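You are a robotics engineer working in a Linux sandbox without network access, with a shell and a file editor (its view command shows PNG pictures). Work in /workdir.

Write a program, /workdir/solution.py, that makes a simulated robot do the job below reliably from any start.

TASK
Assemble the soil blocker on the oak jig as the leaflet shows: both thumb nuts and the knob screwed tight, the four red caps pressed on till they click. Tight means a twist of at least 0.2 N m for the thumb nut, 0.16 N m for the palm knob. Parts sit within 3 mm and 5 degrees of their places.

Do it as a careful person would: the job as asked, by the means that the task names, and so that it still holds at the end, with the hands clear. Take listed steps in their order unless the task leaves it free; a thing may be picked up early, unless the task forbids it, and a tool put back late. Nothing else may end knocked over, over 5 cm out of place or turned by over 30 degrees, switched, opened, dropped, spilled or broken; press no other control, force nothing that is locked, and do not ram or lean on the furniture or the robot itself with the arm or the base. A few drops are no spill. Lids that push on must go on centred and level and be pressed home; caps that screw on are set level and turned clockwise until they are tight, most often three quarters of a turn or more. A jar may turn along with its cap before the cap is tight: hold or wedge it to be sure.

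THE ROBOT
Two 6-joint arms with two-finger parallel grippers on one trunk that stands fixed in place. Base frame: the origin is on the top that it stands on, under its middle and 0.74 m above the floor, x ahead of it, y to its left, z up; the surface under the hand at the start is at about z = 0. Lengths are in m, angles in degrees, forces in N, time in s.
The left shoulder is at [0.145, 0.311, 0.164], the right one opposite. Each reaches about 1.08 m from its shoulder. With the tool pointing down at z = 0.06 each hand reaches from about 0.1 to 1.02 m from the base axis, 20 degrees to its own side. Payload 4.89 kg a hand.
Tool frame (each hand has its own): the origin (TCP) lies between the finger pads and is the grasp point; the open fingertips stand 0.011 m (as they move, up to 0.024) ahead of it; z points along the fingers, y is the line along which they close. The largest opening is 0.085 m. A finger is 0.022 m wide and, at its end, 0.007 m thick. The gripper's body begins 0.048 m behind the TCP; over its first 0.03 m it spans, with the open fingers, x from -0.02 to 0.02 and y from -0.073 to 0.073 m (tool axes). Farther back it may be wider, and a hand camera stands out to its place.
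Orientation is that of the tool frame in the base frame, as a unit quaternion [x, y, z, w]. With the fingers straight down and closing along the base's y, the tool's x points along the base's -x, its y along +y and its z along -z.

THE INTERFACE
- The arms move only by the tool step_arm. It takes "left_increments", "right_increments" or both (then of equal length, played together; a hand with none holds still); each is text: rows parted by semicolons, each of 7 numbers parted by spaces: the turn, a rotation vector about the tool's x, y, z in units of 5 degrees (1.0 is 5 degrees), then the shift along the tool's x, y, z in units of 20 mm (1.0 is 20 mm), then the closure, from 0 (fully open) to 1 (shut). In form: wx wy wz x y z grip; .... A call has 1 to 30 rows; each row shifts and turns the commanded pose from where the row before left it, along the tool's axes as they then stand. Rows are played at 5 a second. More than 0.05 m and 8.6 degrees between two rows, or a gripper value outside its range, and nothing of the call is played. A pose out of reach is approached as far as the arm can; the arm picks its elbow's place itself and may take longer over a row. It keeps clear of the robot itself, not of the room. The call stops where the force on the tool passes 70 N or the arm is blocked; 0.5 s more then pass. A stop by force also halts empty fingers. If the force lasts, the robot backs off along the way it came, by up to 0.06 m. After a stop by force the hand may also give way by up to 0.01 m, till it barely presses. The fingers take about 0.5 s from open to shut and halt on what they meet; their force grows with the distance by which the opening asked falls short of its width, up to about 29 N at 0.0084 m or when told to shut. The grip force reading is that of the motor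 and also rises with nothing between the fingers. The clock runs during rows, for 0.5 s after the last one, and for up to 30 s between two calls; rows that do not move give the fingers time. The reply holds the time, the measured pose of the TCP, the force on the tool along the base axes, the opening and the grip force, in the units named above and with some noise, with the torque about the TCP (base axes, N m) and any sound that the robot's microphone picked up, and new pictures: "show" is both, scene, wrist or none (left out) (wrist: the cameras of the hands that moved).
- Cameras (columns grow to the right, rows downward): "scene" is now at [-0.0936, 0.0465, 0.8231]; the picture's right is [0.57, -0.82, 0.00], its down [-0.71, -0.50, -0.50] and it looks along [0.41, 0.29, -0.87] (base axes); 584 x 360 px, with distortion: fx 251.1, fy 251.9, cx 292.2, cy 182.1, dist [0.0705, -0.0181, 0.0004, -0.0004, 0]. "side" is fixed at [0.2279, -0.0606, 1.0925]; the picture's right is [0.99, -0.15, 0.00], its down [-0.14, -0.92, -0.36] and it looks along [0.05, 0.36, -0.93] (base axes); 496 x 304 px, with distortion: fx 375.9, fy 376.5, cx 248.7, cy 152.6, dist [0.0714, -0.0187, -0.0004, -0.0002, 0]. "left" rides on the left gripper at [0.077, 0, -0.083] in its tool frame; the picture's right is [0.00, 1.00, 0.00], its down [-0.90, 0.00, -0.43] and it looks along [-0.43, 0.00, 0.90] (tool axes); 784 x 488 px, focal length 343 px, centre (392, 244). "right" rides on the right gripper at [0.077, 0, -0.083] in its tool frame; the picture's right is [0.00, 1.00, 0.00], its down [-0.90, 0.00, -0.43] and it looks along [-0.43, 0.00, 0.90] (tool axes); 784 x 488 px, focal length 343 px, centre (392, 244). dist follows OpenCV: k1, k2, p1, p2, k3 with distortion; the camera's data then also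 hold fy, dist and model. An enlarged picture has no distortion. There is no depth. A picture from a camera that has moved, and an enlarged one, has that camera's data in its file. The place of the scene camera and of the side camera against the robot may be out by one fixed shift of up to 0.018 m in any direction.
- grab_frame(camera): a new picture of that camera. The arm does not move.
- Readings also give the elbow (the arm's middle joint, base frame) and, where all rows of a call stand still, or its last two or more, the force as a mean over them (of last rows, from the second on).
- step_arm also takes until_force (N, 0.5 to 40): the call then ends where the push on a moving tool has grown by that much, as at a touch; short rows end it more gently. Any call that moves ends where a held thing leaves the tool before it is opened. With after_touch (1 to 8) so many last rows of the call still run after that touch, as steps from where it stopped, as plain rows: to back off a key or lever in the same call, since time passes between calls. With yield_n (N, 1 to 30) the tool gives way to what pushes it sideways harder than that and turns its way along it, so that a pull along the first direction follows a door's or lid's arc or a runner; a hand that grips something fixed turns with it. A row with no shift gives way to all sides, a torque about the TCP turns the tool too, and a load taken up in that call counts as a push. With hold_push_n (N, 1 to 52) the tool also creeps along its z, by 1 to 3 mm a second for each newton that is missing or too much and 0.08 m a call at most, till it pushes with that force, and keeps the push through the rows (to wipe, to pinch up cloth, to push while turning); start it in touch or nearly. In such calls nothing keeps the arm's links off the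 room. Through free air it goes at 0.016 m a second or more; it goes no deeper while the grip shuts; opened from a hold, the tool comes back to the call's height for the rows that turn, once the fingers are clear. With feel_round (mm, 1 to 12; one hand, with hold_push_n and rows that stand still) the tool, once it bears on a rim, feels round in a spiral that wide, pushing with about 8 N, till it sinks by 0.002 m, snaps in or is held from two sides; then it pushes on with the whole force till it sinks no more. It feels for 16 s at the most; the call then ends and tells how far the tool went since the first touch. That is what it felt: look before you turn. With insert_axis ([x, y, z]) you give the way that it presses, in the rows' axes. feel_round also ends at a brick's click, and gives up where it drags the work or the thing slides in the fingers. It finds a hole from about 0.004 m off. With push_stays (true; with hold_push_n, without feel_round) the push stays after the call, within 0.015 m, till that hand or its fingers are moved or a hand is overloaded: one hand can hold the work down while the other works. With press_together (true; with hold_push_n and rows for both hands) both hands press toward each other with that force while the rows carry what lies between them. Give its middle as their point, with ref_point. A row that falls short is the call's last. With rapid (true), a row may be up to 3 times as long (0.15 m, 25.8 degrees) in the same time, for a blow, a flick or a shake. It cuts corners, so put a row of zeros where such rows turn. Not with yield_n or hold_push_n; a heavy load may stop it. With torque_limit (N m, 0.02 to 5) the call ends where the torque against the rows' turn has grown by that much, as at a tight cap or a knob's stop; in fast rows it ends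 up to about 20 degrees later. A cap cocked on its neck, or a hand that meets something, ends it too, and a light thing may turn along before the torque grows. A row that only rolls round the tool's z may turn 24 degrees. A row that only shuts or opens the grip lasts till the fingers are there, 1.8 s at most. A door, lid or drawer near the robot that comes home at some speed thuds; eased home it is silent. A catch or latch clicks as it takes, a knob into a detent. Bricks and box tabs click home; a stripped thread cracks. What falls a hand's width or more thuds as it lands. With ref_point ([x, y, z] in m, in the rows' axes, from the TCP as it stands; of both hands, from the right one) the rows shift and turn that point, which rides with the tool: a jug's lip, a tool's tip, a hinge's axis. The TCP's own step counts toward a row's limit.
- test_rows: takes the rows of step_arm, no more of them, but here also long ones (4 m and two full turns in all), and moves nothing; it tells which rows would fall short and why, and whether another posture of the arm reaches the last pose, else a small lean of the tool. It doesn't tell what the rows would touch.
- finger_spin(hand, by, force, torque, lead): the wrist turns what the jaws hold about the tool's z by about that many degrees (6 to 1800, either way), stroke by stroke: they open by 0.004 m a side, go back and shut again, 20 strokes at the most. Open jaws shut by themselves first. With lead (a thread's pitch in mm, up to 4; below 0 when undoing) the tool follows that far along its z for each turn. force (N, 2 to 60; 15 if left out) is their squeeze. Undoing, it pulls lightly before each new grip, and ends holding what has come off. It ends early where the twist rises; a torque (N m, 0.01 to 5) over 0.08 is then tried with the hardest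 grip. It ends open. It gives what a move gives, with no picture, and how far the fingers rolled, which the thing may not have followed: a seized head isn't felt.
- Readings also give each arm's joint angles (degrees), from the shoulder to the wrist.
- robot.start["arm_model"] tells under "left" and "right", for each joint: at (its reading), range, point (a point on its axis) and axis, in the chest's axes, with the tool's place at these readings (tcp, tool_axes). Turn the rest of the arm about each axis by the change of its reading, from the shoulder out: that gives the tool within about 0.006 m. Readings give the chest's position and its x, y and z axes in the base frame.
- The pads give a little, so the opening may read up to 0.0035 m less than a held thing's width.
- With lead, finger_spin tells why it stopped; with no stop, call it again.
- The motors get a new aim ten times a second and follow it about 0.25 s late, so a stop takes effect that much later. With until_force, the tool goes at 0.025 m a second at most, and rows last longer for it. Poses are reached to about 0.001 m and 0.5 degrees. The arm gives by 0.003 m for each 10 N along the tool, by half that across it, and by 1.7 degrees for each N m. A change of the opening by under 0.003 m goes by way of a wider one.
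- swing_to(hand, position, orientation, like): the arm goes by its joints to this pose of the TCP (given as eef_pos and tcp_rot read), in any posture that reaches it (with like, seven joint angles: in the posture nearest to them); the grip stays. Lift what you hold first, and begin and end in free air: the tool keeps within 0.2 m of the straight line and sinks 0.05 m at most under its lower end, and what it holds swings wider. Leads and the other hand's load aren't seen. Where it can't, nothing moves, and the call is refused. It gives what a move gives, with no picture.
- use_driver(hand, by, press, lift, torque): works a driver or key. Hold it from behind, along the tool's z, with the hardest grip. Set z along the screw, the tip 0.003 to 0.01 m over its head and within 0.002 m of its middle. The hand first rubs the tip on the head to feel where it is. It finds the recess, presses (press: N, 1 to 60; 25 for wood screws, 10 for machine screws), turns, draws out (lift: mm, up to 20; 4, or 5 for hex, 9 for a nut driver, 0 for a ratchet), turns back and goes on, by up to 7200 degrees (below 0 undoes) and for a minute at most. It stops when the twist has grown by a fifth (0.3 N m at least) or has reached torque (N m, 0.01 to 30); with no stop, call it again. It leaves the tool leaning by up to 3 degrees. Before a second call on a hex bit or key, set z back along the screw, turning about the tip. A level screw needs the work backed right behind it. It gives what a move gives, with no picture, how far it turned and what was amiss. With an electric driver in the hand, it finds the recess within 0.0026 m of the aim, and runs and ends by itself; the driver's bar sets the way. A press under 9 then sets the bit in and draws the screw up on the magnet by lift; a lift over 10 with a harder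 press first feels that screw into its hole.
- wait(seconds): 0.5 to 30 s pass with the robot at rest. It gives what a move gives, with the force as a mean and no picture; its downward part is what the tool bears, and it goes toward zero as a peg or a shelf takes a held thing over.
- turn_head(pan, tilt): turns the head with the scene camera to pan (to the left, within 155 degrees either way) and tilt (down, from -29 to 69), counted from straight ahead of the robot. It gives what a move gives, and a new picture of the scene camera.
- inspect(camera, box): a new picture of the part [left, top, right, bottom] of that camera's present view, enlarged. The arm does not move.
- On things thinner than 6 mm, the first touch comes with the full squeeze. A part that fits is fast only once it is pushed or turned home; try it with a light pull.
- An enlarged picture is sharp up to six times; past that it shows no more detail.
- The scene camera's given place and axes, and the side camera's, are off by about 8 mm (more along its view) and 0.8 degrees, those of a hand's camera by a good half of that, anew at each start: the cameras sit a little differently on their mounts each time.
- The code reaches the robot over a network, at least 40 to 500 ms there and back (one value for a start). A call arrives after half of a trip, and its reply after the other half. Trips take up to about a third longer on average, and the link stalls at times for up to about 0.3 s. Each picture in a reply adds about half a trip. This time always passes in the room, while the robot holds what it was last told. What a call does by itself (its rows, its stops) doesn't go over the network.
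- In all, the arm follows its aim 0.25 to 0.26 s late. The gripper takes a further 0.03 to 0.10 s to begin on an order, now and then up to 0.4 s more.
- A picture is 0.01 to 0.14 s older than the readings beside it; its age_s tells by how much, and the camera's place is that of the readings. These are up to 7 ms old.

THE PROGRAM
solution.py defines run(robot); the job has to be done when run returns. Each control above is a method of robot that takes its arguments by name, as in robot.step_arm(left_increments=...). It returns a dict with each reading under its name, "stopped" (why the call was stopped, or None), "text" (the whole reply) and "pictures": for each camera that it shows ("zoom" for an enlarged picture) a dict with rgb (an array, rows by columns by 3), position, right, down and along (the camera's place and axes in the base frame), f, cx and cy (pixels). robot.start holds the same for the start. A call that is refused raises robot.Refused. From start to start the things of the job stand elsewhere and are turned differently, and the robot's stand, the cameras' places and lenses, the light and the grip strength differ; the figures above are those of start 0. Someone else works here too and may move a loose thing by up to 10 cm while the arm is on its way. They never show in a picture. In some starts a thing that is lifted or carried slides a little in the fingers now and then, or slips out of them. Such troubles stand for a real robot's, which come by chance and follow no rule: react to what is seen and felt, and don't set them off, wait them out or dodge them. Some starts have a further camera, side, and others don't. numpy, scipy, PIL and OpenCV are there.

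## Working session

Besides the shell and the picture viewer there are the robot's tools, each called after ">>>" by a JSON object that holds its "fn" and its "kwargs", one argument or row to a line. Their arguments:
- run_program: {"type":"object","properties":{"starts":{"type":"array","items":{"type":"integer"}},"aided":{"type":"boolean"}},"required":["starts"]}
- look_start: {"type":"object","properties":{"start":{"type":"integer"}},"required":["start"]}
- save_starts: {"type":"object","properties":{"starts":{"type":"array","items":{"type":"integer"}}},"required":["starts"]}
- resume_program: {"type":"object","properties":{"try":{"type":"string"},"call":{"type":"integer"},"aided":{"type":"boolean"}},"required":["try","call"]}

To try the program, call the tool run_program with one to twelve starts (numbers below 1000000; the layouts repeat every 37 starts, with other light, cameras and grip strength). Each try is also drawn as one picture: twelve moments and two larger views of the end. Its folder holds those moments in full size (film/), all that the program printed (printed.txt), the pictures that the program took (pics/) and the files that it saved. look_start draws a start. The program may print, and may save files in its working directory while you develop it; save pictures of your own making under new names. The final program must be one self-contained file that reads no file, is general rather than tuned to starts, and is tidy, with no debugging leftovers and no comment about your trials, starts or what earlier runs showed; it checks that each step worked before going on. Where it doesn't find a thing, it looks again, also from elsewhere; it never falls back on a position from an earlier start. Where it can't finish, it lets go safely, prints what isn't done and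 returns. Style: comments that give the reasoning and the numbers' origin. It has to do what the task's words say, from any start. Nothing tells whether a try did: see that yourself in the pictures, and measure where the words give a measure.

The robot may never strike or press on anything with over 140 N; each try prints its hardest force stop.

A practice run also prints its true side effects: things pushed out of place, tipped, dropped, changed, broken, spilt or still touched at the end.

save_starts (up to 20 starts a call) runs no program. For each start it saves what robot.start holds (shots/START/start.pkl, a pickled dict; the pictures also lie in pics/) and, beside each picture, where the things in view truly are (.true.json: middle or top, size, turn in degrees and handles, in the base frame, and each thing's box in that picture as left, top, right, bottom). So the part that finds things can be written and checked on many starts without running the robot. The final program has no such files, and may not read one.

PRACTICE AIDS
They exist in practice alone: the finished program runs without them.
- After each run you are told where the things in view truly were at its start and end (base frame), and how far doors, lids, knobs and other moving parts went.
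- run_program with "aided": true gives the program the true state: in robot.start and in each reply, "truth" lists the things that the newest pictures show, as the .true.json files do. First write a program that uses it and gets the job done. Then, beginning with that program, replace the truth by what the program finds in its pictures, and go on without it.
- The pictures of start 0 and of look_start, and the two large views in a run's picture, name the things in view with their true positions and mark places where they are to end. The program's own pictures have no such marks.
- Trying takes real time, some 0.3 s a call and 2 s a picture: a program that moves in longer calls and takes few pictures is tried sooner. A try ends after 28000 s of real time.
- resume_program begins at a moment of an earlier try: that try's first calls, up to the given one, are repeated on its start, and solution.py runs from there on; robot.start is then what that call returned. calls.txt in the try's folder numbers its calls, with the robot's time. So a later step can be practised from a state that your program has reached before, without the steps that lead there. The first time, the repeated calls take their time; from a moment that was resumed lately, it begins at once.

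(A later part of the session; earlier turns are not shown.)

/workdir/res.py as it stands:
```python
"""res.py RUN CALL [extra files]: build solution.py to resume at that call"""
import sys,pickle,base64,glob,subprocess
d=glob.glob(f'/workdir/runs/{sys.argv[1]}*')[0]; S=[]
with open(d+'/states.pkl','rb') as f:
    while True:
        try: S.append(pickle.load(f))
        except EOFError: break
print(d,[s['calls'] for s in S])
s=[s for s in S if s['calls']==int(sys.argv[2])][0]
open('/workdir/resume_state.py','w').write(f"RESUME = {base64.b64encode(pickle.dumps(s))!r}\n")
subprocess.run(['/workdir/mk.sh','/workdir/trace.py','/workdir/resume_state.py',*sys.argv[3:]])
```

View /workdir/v/m1.png

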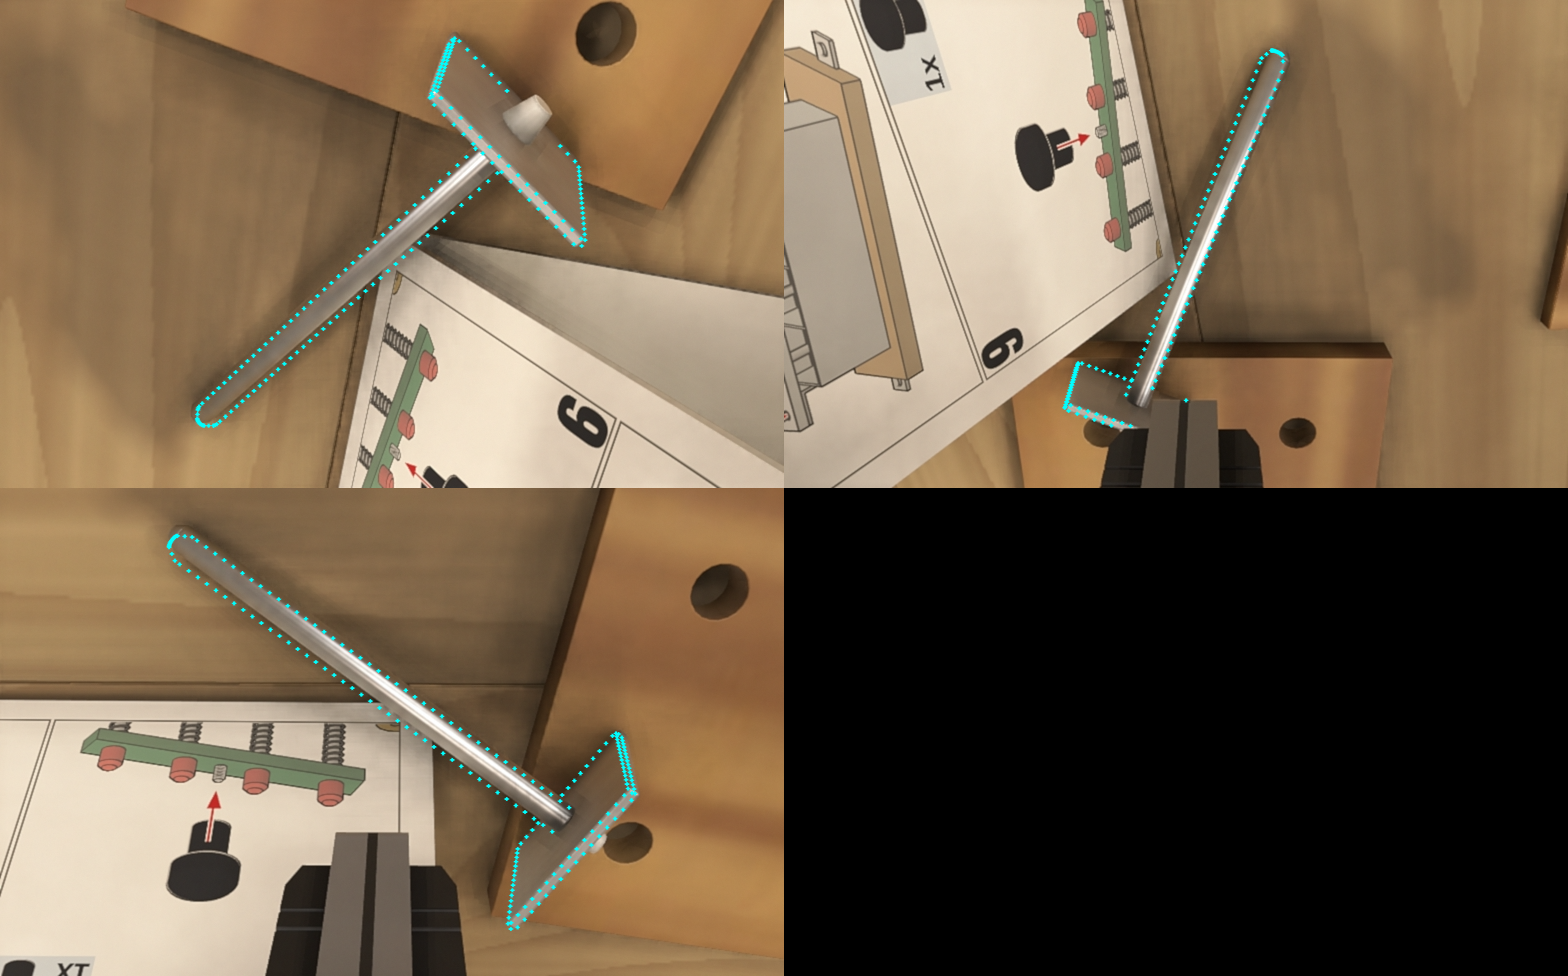

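```bash
cd /workdir && wc -l src/*.py trace.py dev.py res.py && cat mk.sh && cat trace.py && ls runs | tail -20
```

```text
   13 src/0_head.py
   93 src/a_geometry.py
  204 src/b_shapes.py
  123 src/c_camera.py
   85 src/d_fit.py
   66 src/e_scan.py
  147 src/f_hand.py
   67 src/g_parts.py
  180 src/h_plan.py
  528 src/i_job.py
  104 trace.py
   83 dev.py
   11 res.py
 1704 total
#!/bin/bash
cat /workdir/src/*.py "$@" > /workdir/solution.py


# ======== development tracing (never part of the final program)
import pickle, time, sys
np.set_printoptions(suppress=True, precision=1, linewidth=200)
_LOG = open('log.txt', 'w'); _S = {'t': 0, 'n': 0, 'views': [], 'truth': [], 'calls': 0}
def _log(*a):
    print(f"[{_S['t']:6.0f} c{_S['calls']}]", *a, file=_LOG, flush=True)
def _fmt(p): return f'{p.p*1000} y{np.degrees(p.yaw):.1f} t{p.tilt:.1f}'
_TN = {'mould': 'four-cell mould', 'cap': 'push cap', 'knob': 'palm knob', 'rod': 'ejector'}
def _true(shape, pose):
    c = pose.at(*shape.middle); T = [t for t in _S['truth'] if t['name'] == _TN.get(shape.name, shape.name)]
    if not T: return ''
    t = min(T, key=lambda t: np.linalg.norm(np.array(t['centre']) - c))
    return f"true {np.array(t['centre'])*1000} foot {t['foot_top_z'][0]*1000:.0f} y{t['yaw']} t{t['tilt']}"
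class _Robot:
    def __init__(s, r): s._r = r; s.start = r.start; s.Refused = r.Refused
    def __getattr__(s, name):
        f = getattr(s._r, name)
        def call(**k):
            _S['calls'] += 1
            r = f(**k); _S['t'] = r.get('time', _S['t'])
            if r.get('truth'): _S['truth'] = r['truth']
            extra = [l for l in r['text'].split('\n') if not l.startswith(('time', 'left', 'right', 'chest', 'head'))]
            if name == 'step_arm' and extra: _log('   step:', np.array(r['left_eef_pos'])*1000, r['left_contact_force'], r['left_width'], ' '.join(extra)[:100])
            if name == 'test_rows' and 'every row is in reach' not in r['text']: _log('   test:', r['text'][:150].replace('\n', ' '))
            return r
        return call
_view_init = View.__init__
def _vi(s, picture, opening, mount):
    _view_init(s, picture, opening, mount); s.n = _S['n']; _S['n'] += 1
    d = {k: v for k, v in picture.items() if k != 'rgb'}; d['png'] = cv2.imencode('.png', s.rgb)[1]; d['opening'] = opening; d['mount'] = mount; d['t'] = _S['t']
    pickle.dump(d, _VF); _VF.flush()
_VF = open('views.pkl', 'wb'); _FF = open('fits.pkl', 'wb')
View.__init__ = _vi
_fit = fit
def fit(shape, pose, views, slack, reach=0.004, frame=None, among=()):
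    p, q = _fit(shape, pose, views, slack, reach, frame, among)
    who = sys._getframe(1).f_code.co_name
    pickle.dump(dict(who=who, shape=shape.name, start=(pose.p, pose.R), end=(p.p, p.R), q=q, views=[v.n for v in views], slack=slack, frame=frame and (frame.p, frame.R), among=[(t.shape.name, t.pose.p, t.pose.R) for t in among], true=_true(shape, p)), _FF); _FF.flush()
    if who not in ('<listcomp>', 'spot', 'take_stock') and not (who == 'refit' and sys._getframe(2).f_code.co_name != 'still_held' or who == 'refit' and 'quality' in sys._getframe(2).f_locals):
        _log(f'  fit {who} {shape.name} v{views[-1].n} q{q:.2f} {_fmt(p)} d{(p.at(*shape.middle)-pose.at(*shape.middle))*1000}', _true(shape, p))
    return p, q
def _wrap(cls, name, after=None):
    f = getattr(cls, name)
    def g(s, *a, **k):
        tag = ' '.join(x.shape.name if hasattr(x, 'shape') and hasattr(x.shape, 'name') else str(x) for x in a if isinstance(x, (Part, int)))
        _log(name, tag); t = time.process_time()
        try: r = f(s, *a, **k)
        except Exception as e:
            _log(' !', name, repr(e)); raise
        if after: _log('  ->', after(s, r, *a))
        return r
    setattr(cls, name, g)
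def _stock(s, r, *a): return f'bench {s.bench*1000:.1f} jig {_fmt(s.jig.pose)} ' + ' '.join(f'{p.shape.name}:{len(s.loose[p])}' for p in PARTS)
_wrap(Job, 'step'); _wrap(Job, 'take_stock', _stock); _wrap(Job, 'search', lambda s, r, p: [_fmt(t.pose) for t in s.loose[p]]); _wrap(Job, 'set_down'); _wrap(Job, 'press_home')
_wrap(Job, 'pick', lambda s, r, p, t, g: f'{r} tool {angles(g.tool.R)} kind {g.kind} w {s.hand.width}')
_wrap(Job, 'insert', lambda s, r, p, g, seat: f'tool {angles(s.hand.pose.R)} off {((s.hand.pose @ s.hand.load.pose).p - seat.p - p.thread*UP)*1000} click {s.hand.clicked}')
_wrap(Job, 'strokes', lambda s, r, *a: r); _wrap(Job, 'tighten', lambda s, r, p, t: ' '.join(_S.pop('tw', [])) + _fmt(t.pose) + ' ' + _true(p.shape, t.pose))
_sh = Job.still_held
def _shw(s, grip):
    r = _sh(s, grip); L = s.hand.load.pose
    _log('  held', r, 'slid', (L.at(*grip.spot) - grip.held.at(*grip.spot)) @ grip.held.R * 1000, 'turn', np.degrees(turn_between(grip.held.R, L.R) @ grip.held.R)); return r
Job.still_held = _shw
_play = Hand.play
def _pl(s, path, still=0, **o):
    r = _play(s, path, still, **o)
    if sys._getframe(1).f_code.co_name == 'settle':
        L = sys._getframe(1).f_locals; _S.setdefault('settle', []).append(f"{L['miss'][0]*1000:.1f},{L['miss'][1]*1000:.1f},{np.degrees(L['twist']):.2f}")
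    elif _S.get('settle'): _log('   settle', ' '.join(_S.pop('settle')))
    if sys._getframe(1).f_code.co_name == 'tighten':
        L = sys._getframe(1).f_locals; tw = s.moment[2] + np.cross(s.pose.p - L['centre'], s.force)[2]
        if path[-1][1] == 1: _S.setdefault('tw', []).append(f"{tw:.2f}/{s.width*1000:.1f}" + ('!' if s.stopped else '')); _S['f'] = s.force
        elif _S.get('tw'):
            T = _S.pop('tw')
            if len(T) > 1 or len(L['peaks']) % 8 == 2: _log(f"   stroke {len(L['peaks'])-1}", *T, f"f {_S['f']} open {tw:.2f} c {L['centre']*1000}")
    return r
Hand.play = _pl
def _state(s):
    h = s.hand; T = lambda D: [[(t.pose.p, t.pose.R) for t in D[p]] for p in PARTS]
    return dict(bench=s.bench, jig=(s.jig.pose.p, s.jig.pose.R), loose=T(s.loose), fitted=T(s.fitted), done=[s.done[p] for p in PARTS], spare=s.spare, last_seen=s.last_seen,
                mount=h.mount, bias=h.bias, aim=(h.aim.p, h.aim.R), closure=h.closure, calls=_S['calls'], width=h.width, pose=(h.pose.p, h.pose.R))
_SF = open('states.pkl', 'wb'); _step = Job.step
def _st(s, part, k):
    pickle.dump(_state(s), _SF); _SF.flush()
    if globals().get('STOP') == (part.shape.name, k): raise Setback.__base__('stop here')
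    return _step(s, part, k)
Job.step = _st
def _restore(s):
    import base64
    d = pickle.loads(base64.b64decode(RESUME)); h = s.hand
    s.bench, s.jig, s.spare, s.last_seen = d['bench'], Thing(JIG, Pose(*d['jig'])), d['spare'], d['last_seen']
    for i, p in enumerate(PARTS):
        s.loose[p] = [Thing(p.shape, Pose(*q)) for q in d['loose'][i]]; s.fitted[p] = [Thing(p.shape, Pose(*q)) for q in d['fitted'][i]]; s.done[p] = d['done'][i]
    h.mount, h.bias, h.aim, h.closure, h.width, h.pose = d['mount'], d['bias'], Pose(*d['aim']), d['closure'], d['width'], Pose(*d['pose']); _S['calls'] = d['calls']
_hinit = Hand.__init__
def _hi(s, robot):
    if 'left_eef_pos' in robot.start: return _hinit(s, robot)
    s.robot, s.load, s.clicked, s.stopped = robot, None, False, None
Hand.__init__ = _hi
_run = run
def run(robot):
    if globals().get('RESUME'): Job.survey = _restore
    _run(_Robot(robot)); _log('end', 'cpu', time.process_time())
025_start8
026_start1
026_start2
027_start1
027_start3
027_start4
027_start5
027_start6
027_start7
028_start0
029_start0
030_start0
031_start0
032_start0
033_start0
033_start2
034_start0
035_start0
035_start2
035_start8
```

```bash
cd /workdir && cat src/0_head.py src/a_geometry.py src/b_shapes.py src/c_camera.py
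```

```text
import functools
import itertools
from dataclasses import dataclass

import cv2
import numpy as np
from scipy.ndimage import gaussian_filter1d
from scipy.optimize import least_squares
from scipy.spatial import ConvexHull
from scipy.spatial.distance import cdist
from scipy.spatial.transform import Rotation as Rot


# ---------------------------------------------------------------- geometry
UP = np.array([0.0, 0.0, 1.0])


def spin(angle):
    """Rotation matrix of a turn about the vertical (radians)."""
    return Rot.from_rotvec(angle * UP).as_matrix()


def down(yaw, lean=0.0):
    """Tool axes with the fingers down (degrees).

    At yaw 0 the fingers close along the base's y and the camera is on the
    robot's side. A positive lean moves the wrist away from the camera's side.
    """
    return spin(np.radians(yaw)) @ Rot.from_euler("y", 180 + lean, degrees=True).as_matrix()


def angles(axes):
    """Yaw, roll and lean of the tool, in degrees, as down() counts them."""
    return Rot.from_matrix(axes @ down(0).T).as_euler("ZXY", degrees=True)


def turn_between(a, b):
    """Rotation vector, in the base's axes, that takes axes a to axes b."""
    return Rot.from_matrix(b @ a.T).as_rotvec()


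def wrap(angle, period):
    """The angle of least size that equals this one, given a symmetry period."""
    return (angle + period / 2) % period - period / 2


def unit(v):
    return v / np.maximum(np.linalg.norm(v, axis=-1, keepdims=True), 1e-12)


class Pose:
    """Place p and axes R of a tool or part. A part's z is its upright axis."""

    def __init__(self, p, R=None):
        self.p = np.array(p, float)
        self.R = np.eye(3) if R is None else np.array(R, float)

    def __matmul__(self, other):
        return Pose(self.p + self.R @ other.p, self.R @ other.R)

    def inv(self):
        return Pose(-self.R.T @ self.p, self.R.T)

    def at(self, *point):
        return self.p + self.R @ np.array(point, float)

    def carry(self, points):
        """Points of this frame, in the frame that the pose is given in."""
        return self.p + points @ self.R.T

    def shifted(self, by):
        return Pose(self.p + by, self.R)

    def at_height(self, z):
        return Pose([self.p[0], self.p[1], z], self.R)

    def turned(self, centre, turn):
        """The pose after the rotation matrix `turn` about a point."""
        return Pose(centre + turn @ (self.p - centre), turn @ self.R)

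    @property
    def yaw(self):
        return np.arctan2(self.R[1, 0], self.R[0, 0])

    @property
    def tilt(self):
        return np.degrees(np.arccos(np.clip(self.R[2, 2], -1, 1)))


def between(a, b, t):
    """A tool pose on the way from a to b. The yaw never goes round by the
    back, where the wrist has its stop."""
    mix = (1 - t) * angles(a.R) + t * angles(b.R)
    return Pose(a.p + t * (b.p - a.p),
                Rot.from_euler("ZXY", mix, degrees=True).as_matrix() @ down(0))


def line(start, goal, step, turn=7.0):
    """Tool poses along a straight move that starts and ends gently."""
    rows = max(np.linalg.norm(goal.p - start.p) / step,
               np.linalg.norm(angles(goal.R) - angles(start.R)) / turn)
    speed = np.ones(int(np.ceil(rows)) + 2 if rows > 1 else 1)
    speed[[0, -1]] *= 0.4
    return [between(start, goal, t) for t in np.cumsum(speed) / speed.sum()]


# ------------------------------------------------------------------ shapes
# Sizes in this section are in mm. They were measured on the parts in enlarged
# pictures and by touch. A part's origin is the middle of its foot, x its length.
MM = 0.001
PITCH = 51.25                                # of the posts, cells and rod holes
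CELLS = PITCH * np.array([1.5, 0.5, -0.5, -1.5])
STUD = 120.0                                 # from the mould's middle to a stud
FULL_OPEN = 0.085
BORDER, HOLE, RIDGE = range(3)               # kinds of edge


def block(length, width, low, high, x=0.0, y=0.0):
    """Corners of a box."""
    return np.array(list(itertools.product((x - length / 2, x + length / 2),
                                           (y - width / 2, y + width / 2), (low, high))))


def turned(*profile, x=0.0):
    """Corners of a round piece with this profile of (height, radius)."""
    angles = np.linspace(0, 2 * np.pi, 32, endpoint=False)
    return np.array([(x + r * np.cos(a), r * np.sin(a), z) for z, r in profile for a in angles])


def edge(a, b, face, other_face, outward, kind, spacing):
    """Samples along an edge: place, extent, its two faces, outward, kind."""
    count = max(1, round(np.linalg.norm(b - a) / spacing))
    places = a + (np.arange(count)[:, None] + 0.5) / count * (b - a)
    return np.c_[places, np.tile([*(b - a) / count, *face, *other_face, *outward, kind], (count, 1))]


def hole(corners, face=UP):
    """The rim of a hole in a flat face."""
    corners = corners * MM
    return np.vstack([edge(a, b, face, face, unit(corners.mean(0) - (a + b) / 2), HOLE, 0.003)
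                      for a, b in zip(corners, np.roll(corners, 1, 0))])


def bore(radius, z, x=0.0, face=UP):
    return hole(turned((z, radius), x=x)[::2], face)


def ridge(a, b):
    """The bright top of a thin wall."""
    a, b = np.array(a) * MM, np.array(b) * MM
    return edge(a, b, UP, UP, unit(np.cross(b - a, UP)), RIDGE, 0.003)


class Solid:
    """A convex piece."""

    def __init__(self, corners):
        self.hull = ConvexHull(corners * MM)
        self.planes = np.unique(self.hull.equations.round(6), axis=0)

    def edges(self, spacing):
        hull, found = self.hull, []
        for i, (facet, neighbours) in enumerate(zip(hull.simplices, hull.neighbors)):
            for k, j in enumerate(neighbours):
                n, m = hull.equations[[i, j], :3]
                if i < j and n @ m < 0.9999:
                    found.append(edge(*hull.points[np.delete(facet, k)], n, m, unit(n + m),
                                      BORDER, spacing))
        return np.vstack(found)

    def skin(self, spacing):
        """Points all over the surface."""
        found = []
        for corners in self.hull.points[self.hull.simplices]:
            n = int(np.linalg.norm(corners - np.roll(corners, 1, 0), axis=1).max() / spacing) + 1
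            shares = [(i, j, n - i - j) for i in range(n + 1) for j in range(n + 1 - i)]
            found.append(np.array(shares) / n @ corners)
        found = np.vstack(found)
        return found[np.unique(np.round(found / spacing * 1.5), axis=0, return_index=True)[1]]

    def gap(self, points):
        """About how far the points are outside; below zero inside."""
        return (points @ self.planes[:, :3].T + self.planes[:, 3]).max(-1)

    def cut(self, points, ways, margin=0.0):
        """Where the lines from the points along `ways` enter and leave the piece."""
        here = points @ self.planes[:, :3].T + self.planes[:, 3] - margin
        rise = ways @ self.planes[:, :3].T
        crossing = -here / np.where(abs(rise) < 1e-12, 1e-12, rise)
        return (np.where(rise < -1e-12, crossing, -np.inf).max(-1),
                np.where(rise < -1e-12, np.inf, crossing).min(-1))

    def hides(self, points, eye):
        """Whether the piece lies between the eye and each point."""
        enters, leaves = self.cut(points, eye - points)
        return np.maximum(enters, 0) < np.minimum(leaves, 1)


class Shape:
    """What a part looks like: convex pieces, and marks on their faces.

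    Seen from above it shows best at the height `level`, and looks the same
    after a turn by `period` degrees (0 for any). `tint` weighs the log colour
    so that the part is higher than anything round it; a part that has one is
    fitted by its outline in that signal alone. `bulk` are pieces that take up
    room but show no dependable edge.
    """

    def __init__(self, name, level, period, pieces, marks=(), bulk=(), tint=None, spacing=3.0):
        self.name, self.level, self.period = name, level * MM, period
        self.tint = None if tint is None else np.array(tint, np.float32)
        self.solids = [Solid(corners) for corners in (*pieces, *bulk)]
        self.samples = np.vstack([s.edges(spacing * MM) for s in self.solids[:len(pieces)]]
                                 + list(marks))
        self.corners = np.vstack([s.hull.points for s in self.solids])
        self.middle = (self.corners.min(0) + self.corners.max(0)) / 2
        self.size = np.ptp(self.corners, axis=0).max()
        self.skin = np.vstack([s.skin(np.clip(self.size / 30, 0.003, 0.02)) for s in self.solids])

    def edges_from(self, eye):
        """Places, extents, outward directions and kinds of the edges in sight."""
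        place, _, n, m, _, kind = np.split(self.samples, [3, 6, 9, 12, 15], axis=1)
        first, second = (((eye - place) * face).sum(1) > 0 for face in (n, m))
        crease = ((n * m).sum(1) < 0.6) & (self.tint is None)  # over 53 degrees
        seen = self.samples[(first != second) | first & second & (crease | (kind[:, 0] != BORDER))]
        lifted = seen[:, :3] + 0.0002 * (seen[:, 6:9] + seen[:, 9:12])
        seen = seen[~np.any([s.hides(lifted, eye) for s in self.solids], axis=0)]
        return seen[:, :3], seen[:, 3:6], seen[:, 12:15], seen[:, 15]


RED, DARK = (1, -1, 0), (-0.6, -0.3, 0.2)
ROD_TIP = ((138, 3.95), (141.3, 2))
JIG = Shape("jig", 66, 180, [block(272, 90, 0, 20)]
            + [np.r_[block(47.5, 47.5, 20, 61, x), block(40, 40, 61, 66, x)] for x in CELLS],
            [hole(block(15, 15, 66, 66, x)[[0, 2, 6, 4]]) for x in CELLS], spacing=8)
MOULD = Shape("mould", 75, 180, [block(30, 24, 82, 85, x) for x in (-119, 119)]
              + [turned((85, 3), (103, 3), (105, 2), x=x) for x in (-STUD, STUD)],
              [ridge((-101, y, 75), (101, y, 75)) for y in (-26.05, 26.05)]
              + [ridge((x, -24, 75), (x, 24, 75)) for x in (-102.9, -PITCH, 0, PITCH, 102.9)],
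              bulk=[block(208, 54, 0, 75)], spacing=4)
EJECTOR = Shape("ejector", 12, 90, [block(46.5, 46.5, 10, 12), turned((12, 3.95), *ROD_TIP)],
                bulk=[block(12, 12, 0, 10)])
ROD = Shape("rod", 141, 0, [turned((132, 3.95), *ROD_TIP)], [bore(2, 141.3)], spacing=2)
GUIDE_BAR = Shape("guide bar", 10, 180, [block(268, 24, 0, 10)],
                  [bore(r, z, x, face) for z, face in ((10, UP), (0, -UP))
                   for x, r in [(x, 5) for x in CELLS] + [(-STUD, 3.8), (STUD, 3.8)]], spacing=5)
PRESS_BAR = Shape("press bar", 10, 180, [block(190, 24, 0, 10), turned((10, 3.9), (22, 3.9))],
                  [bore(5, z, x, face) for z, face in ((10, UP), (0, -UP)) for x in CELLS], spacing=8)
NUT = Shape("thumb nut", 14, 0, [turned((0, 12.15), (0.6, 12.75), (13.4, 12.75), (14, 12.15))],
            [bore(r, z, face=face) for z, face in ((14, UP), (0, -UP)) for r in (3.5, 12.15)])
SPRING = Shape("spring", 65, 0, [turned((0.5, 6.85), (65.5, 6.85))], tint=DARK)
CAP = Shape("cap", 12, 0, [turned((0, 7.9), (12.4, 7.9), (15, 5))], tint=RED, spacing=2)
KNOB = Shape("knob", 42, 0, [turned((0, 11.5), (29.6, 11.5)),
                             turned((29.6, 20.75), (42.3, 20.75), (45, 14), (46, 5))], tint=DARK)


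SEEN = 0.55  # a true fit mostly has a quality of 0.7 and more, a chance one under 0.4
FAINT = 0.3  # bright steel that mirrors the wood round it shows less


class Thing:
    """A shape at a pose."""

    def __init__(self, shape, pose):
        self.shape, self.pose = shape, pose
        self.sure = SEEN  # the quality of fit that shows it to be there

    @property
    def middle(self):
        return self.pose.at(*self.shape.middle)

    @property
    def corners(self):
        return self.pose.carry(self.shape.corners)

    def gap(self, points):
        local = self.pose.inv().carry(points)
        return np.min([piece.gap(local) for piece in self.shape.solids], axis=0)

    def hides(self, points, eye):
        local = self.pose.inv()
        return np.any([piece.hides(local.carry(points), local.carry(eye))
                       for piece in self.shape.solids], axis=0)


def fingertip(opening):
    """How far the tips stand ahead of the TCP (m): 12 mm open, 25 mm shut, on an arc."""
    return np.sqrt(0.0575 ** 2 - (opening / 2 - 0.0057) ** 2) - 0.032


@functools.lru_cache(maxsize=None)
def fingers(opening):
    """Pads, finger backs and links in the tool frame, as pictures of the hand show them."""
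    tip, pad = fingertip(opening) / MM, opening / 2 / MM
    side = [block(22, 8, tip - 39, tip, y=pad + 4.3),
            np.r_[block(16, 6, tip - 8, tip - 8, y=pad + 11),
                  block(28, 10, tip - 50, tip - 38, y=pad + 10)],
            np.r_[block(30, 30, tip - 50, tip - 42, y=pad + 17),
                  block(38, 58 + pad / 7, -74 - pad / 2, -63, y=37 + pad / 14)]]
    return [Solid(corners * [1, sign, 1]) for corners in side for sign in (1, -1)]


# The palm, the barrel, the box on its side, and the camera with its bracket.
HAND_BODY = [Solid(corners) for corners in (
    np.r_[block(24, 50, -50, -48), block(24, 84, -104, -80)], turned((-200, 38), (-104, 38)),
    block(24, 34, -120, -84, x=-42),
    np.array([(x, y, z) for x, z in ((38, -125), (38, -117), (64, -95), (89, -84), (99, -105), (76, -116))
              for y in (-17, 17)]))]


# ------------------------------------------------------------------ camera
# The hand camera in the tool frame, from the robot's data sheet.
CAMERA = Pose([0.0769, 0.0, -0.0827],
              np.array([[0, 1, 0], [-0.9025, 0, -0.4307], [-0.4307, 0, 0.9025]]).T)
PICTURE, FOCAL_LENGTH = np.array([784.0, 488.0]), 343.0


def mount_pose(mount):
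    return Pose(mount[3:], Rot.from_rotvec(mount[:3]).as_matrix())


class View:
    """A hand-camera picture, with the mount's error taken out of its pose."""

    def __init__(self, picture, opening, mount):
        u, _, vt = np.linalg.svd(np.array([picture[k] for k in ("right", "down", "along")]).T)
        self.given = Pose(picture["position"], u @ vt)
        self.tool = self.given @ CAMERA.inv()
        self.fingers = fingers(round(opening, 3))
        self.set_mount(mount)
        self.f = picture["f"]
        self.c = np.array([picture["cx"], picture["cy"]]) - 0.5  # to array indices
        self.rgb = np.ascontiguousarray(picture["rgb"])
        # Log brightness makes an edge's strength independent of the lighting;
        # the offset keeps the grain in dark places from counting as edges.
        self.levels = [np.log(self.rgb.astype(np.float32) + 12)]
        for _ in range(4):
            self.levels.append(cv2.pyrDown(self.levels[-1]))

    def set_mount(self, mount):
        pose = self.given @ mount_pose(mount)
        self.p, self.R = pose.p, pose.R

    def depth(self, points):
        return (points - self.p) @ self.R[:, 2]

    def project(self, points):
        d = (points - self.p) @ self.R
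        return self.c + self.f * d[..., :2] / np.maximum(d[..., 2:], 1e-4)

    def ray(self, pixels):
        n = (pixels - self.c) / self.f
        return unit(np.concatenate([n, np.ones_like(n[..., :1])], -1) @ self.R.T)

    def inside(self, pixels, margin=4):
        rows, columns = self.rgb.shape[:2]
        u, v = pixels[..., 0], pixels[..., 1]
        return (u > margin) & (u < columns - 1 - margin) & (v > margin) & (v < rows - 1 - margin)

    def shows(self, points):
        """Which points are in the picture and not behind a finger."""
        local = self.tool.inv()
        seen = self.inside(self.project(points))
        for piece in self.fingers:
            seen &= ~piece.hides(local.carry(points), local.carry(self.p))
        return seen

    def on_fingers(self, pixels):
        """Which of a 2-D array of pixels show the fingers."""
        mask = np.zeros(self.rgb.shape[:2], np.uint8)
        for piece in self.fingers:
            outline = self.project(self.tool.carry(piece.hull.points)).astype(np.int32)
            cv2.fillConvexPoly(mask, cv2.convexHull(outline), 1)
        q = np.clip(pixels, -10, 5000).astype(np.float32)
        return cv2.remap(mask, q[..., 0], q[..., 1], cv2.INTER_NEAREST) > 0

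    def sample(self, pixels, level=0):
        """Log colour at a 2-D array of pixels; each level is twice as blurred."""
        q = np.clip(pixels / 2 ** level, -10, 5000).astype(np.float32)
        return cv2.remap(self.levels[level], q[..., 0], q[..., 1], cv2.INTER_LINEAR,
                         borderMode=cv2.BORDER_REPLICATE)


def calibrate_mount(views):
    """Find how the camera sits on the hand: (turn, shift) in its own axes.

    Rays to one speck of wood grain from two poses meet only if the mount is
    right, so their miss is minimised over all matched specks. Returns the
    mount and the places of the specks that agree with it.
    """
    sift = cv2.SIFT_create(nfeatures=2500, contrastThreshold=0.01, enable_precise_upscale=True)
    specks = []
    for view in views:
        grey = cv2.cvtColor(view.rgb, cv2.COLOR_RGB2GRAY)
        mask = np.full(grey.shape, 255, np.uint8)
        mask[295:, :300] = mask[295:, 485:] = 0  # the open fingers
        keys, marks = sift.detectAndCompute(grey, mask)
        pixels = np.array([k.pt for k in keys])
        specks.append((unit(np.c_[(pixels - view.c) / view.f, np.ones(len(keys))]), marks))
    pairs = []
    for i, j in itertools.combinations(range(len(views)), 2):
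        for a, b in cv2.BFMatcher().knnMatch(specks[i][1], specks[j][1], k=2):
            if a.distance < 0.75 * b.distance:
                pairs.append([i, j, *specks[i][0][a.queryIdx], *specks[j][0][a.trainIdx]])
    pairs = np.array(pairs)
    axes = np.array([v.given.R for v in views])
    places = np.array([v.given.p for v in views])

    def rays(mount, which, local):
        k = which.astype(int)
        turned = local @ Rot.from_rotvec(mount[:3]).as_matrix().T
        return places[k] + axes[k] @ mount[3:], np.einsum("nij,nj->ni", axes[k], turned)

    def meet(mount):
        p, a = rays(mount, pairs[:, 0], pairs[:, 2:5])
        q, b = rays(mount, pairs[:, 1], pairs[:, 5:8])
        n = np.cross(a, b)
        sine = np.maximum(np.linalg.norm(n, axis=1), 1e-6)
        s, t = ((np.cross(q - p, d) * n).sum(1) / sine ** 2 for d in (b, a))
        miss = ((q - p) * n).sum(1) / sine / np.hypot(s, t) * views[0].f
        return miss, p + s[:, None] * a, sine

    # An uncorrected mount misses by under 15 px; the work lies near the bench.
    mount = np.zeros(6)
    miss, points, sine = meet(mount)
    pairs = pairs[(abs(miss) < 15) & (sine > 0.1) & (abs(points[:, 2] - 0.1) < 0.18)]
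    for scale in (4.0, 1.5, 0.4):
        mount = least_squares(lambda m: meet(m)[0], mount, loss="cauchy", f_scale=scale,
                              x_scale=1e-3).x
    miss, points, _ = meet(mount)
    return mount, points[abs(miss) < 0.7]
```

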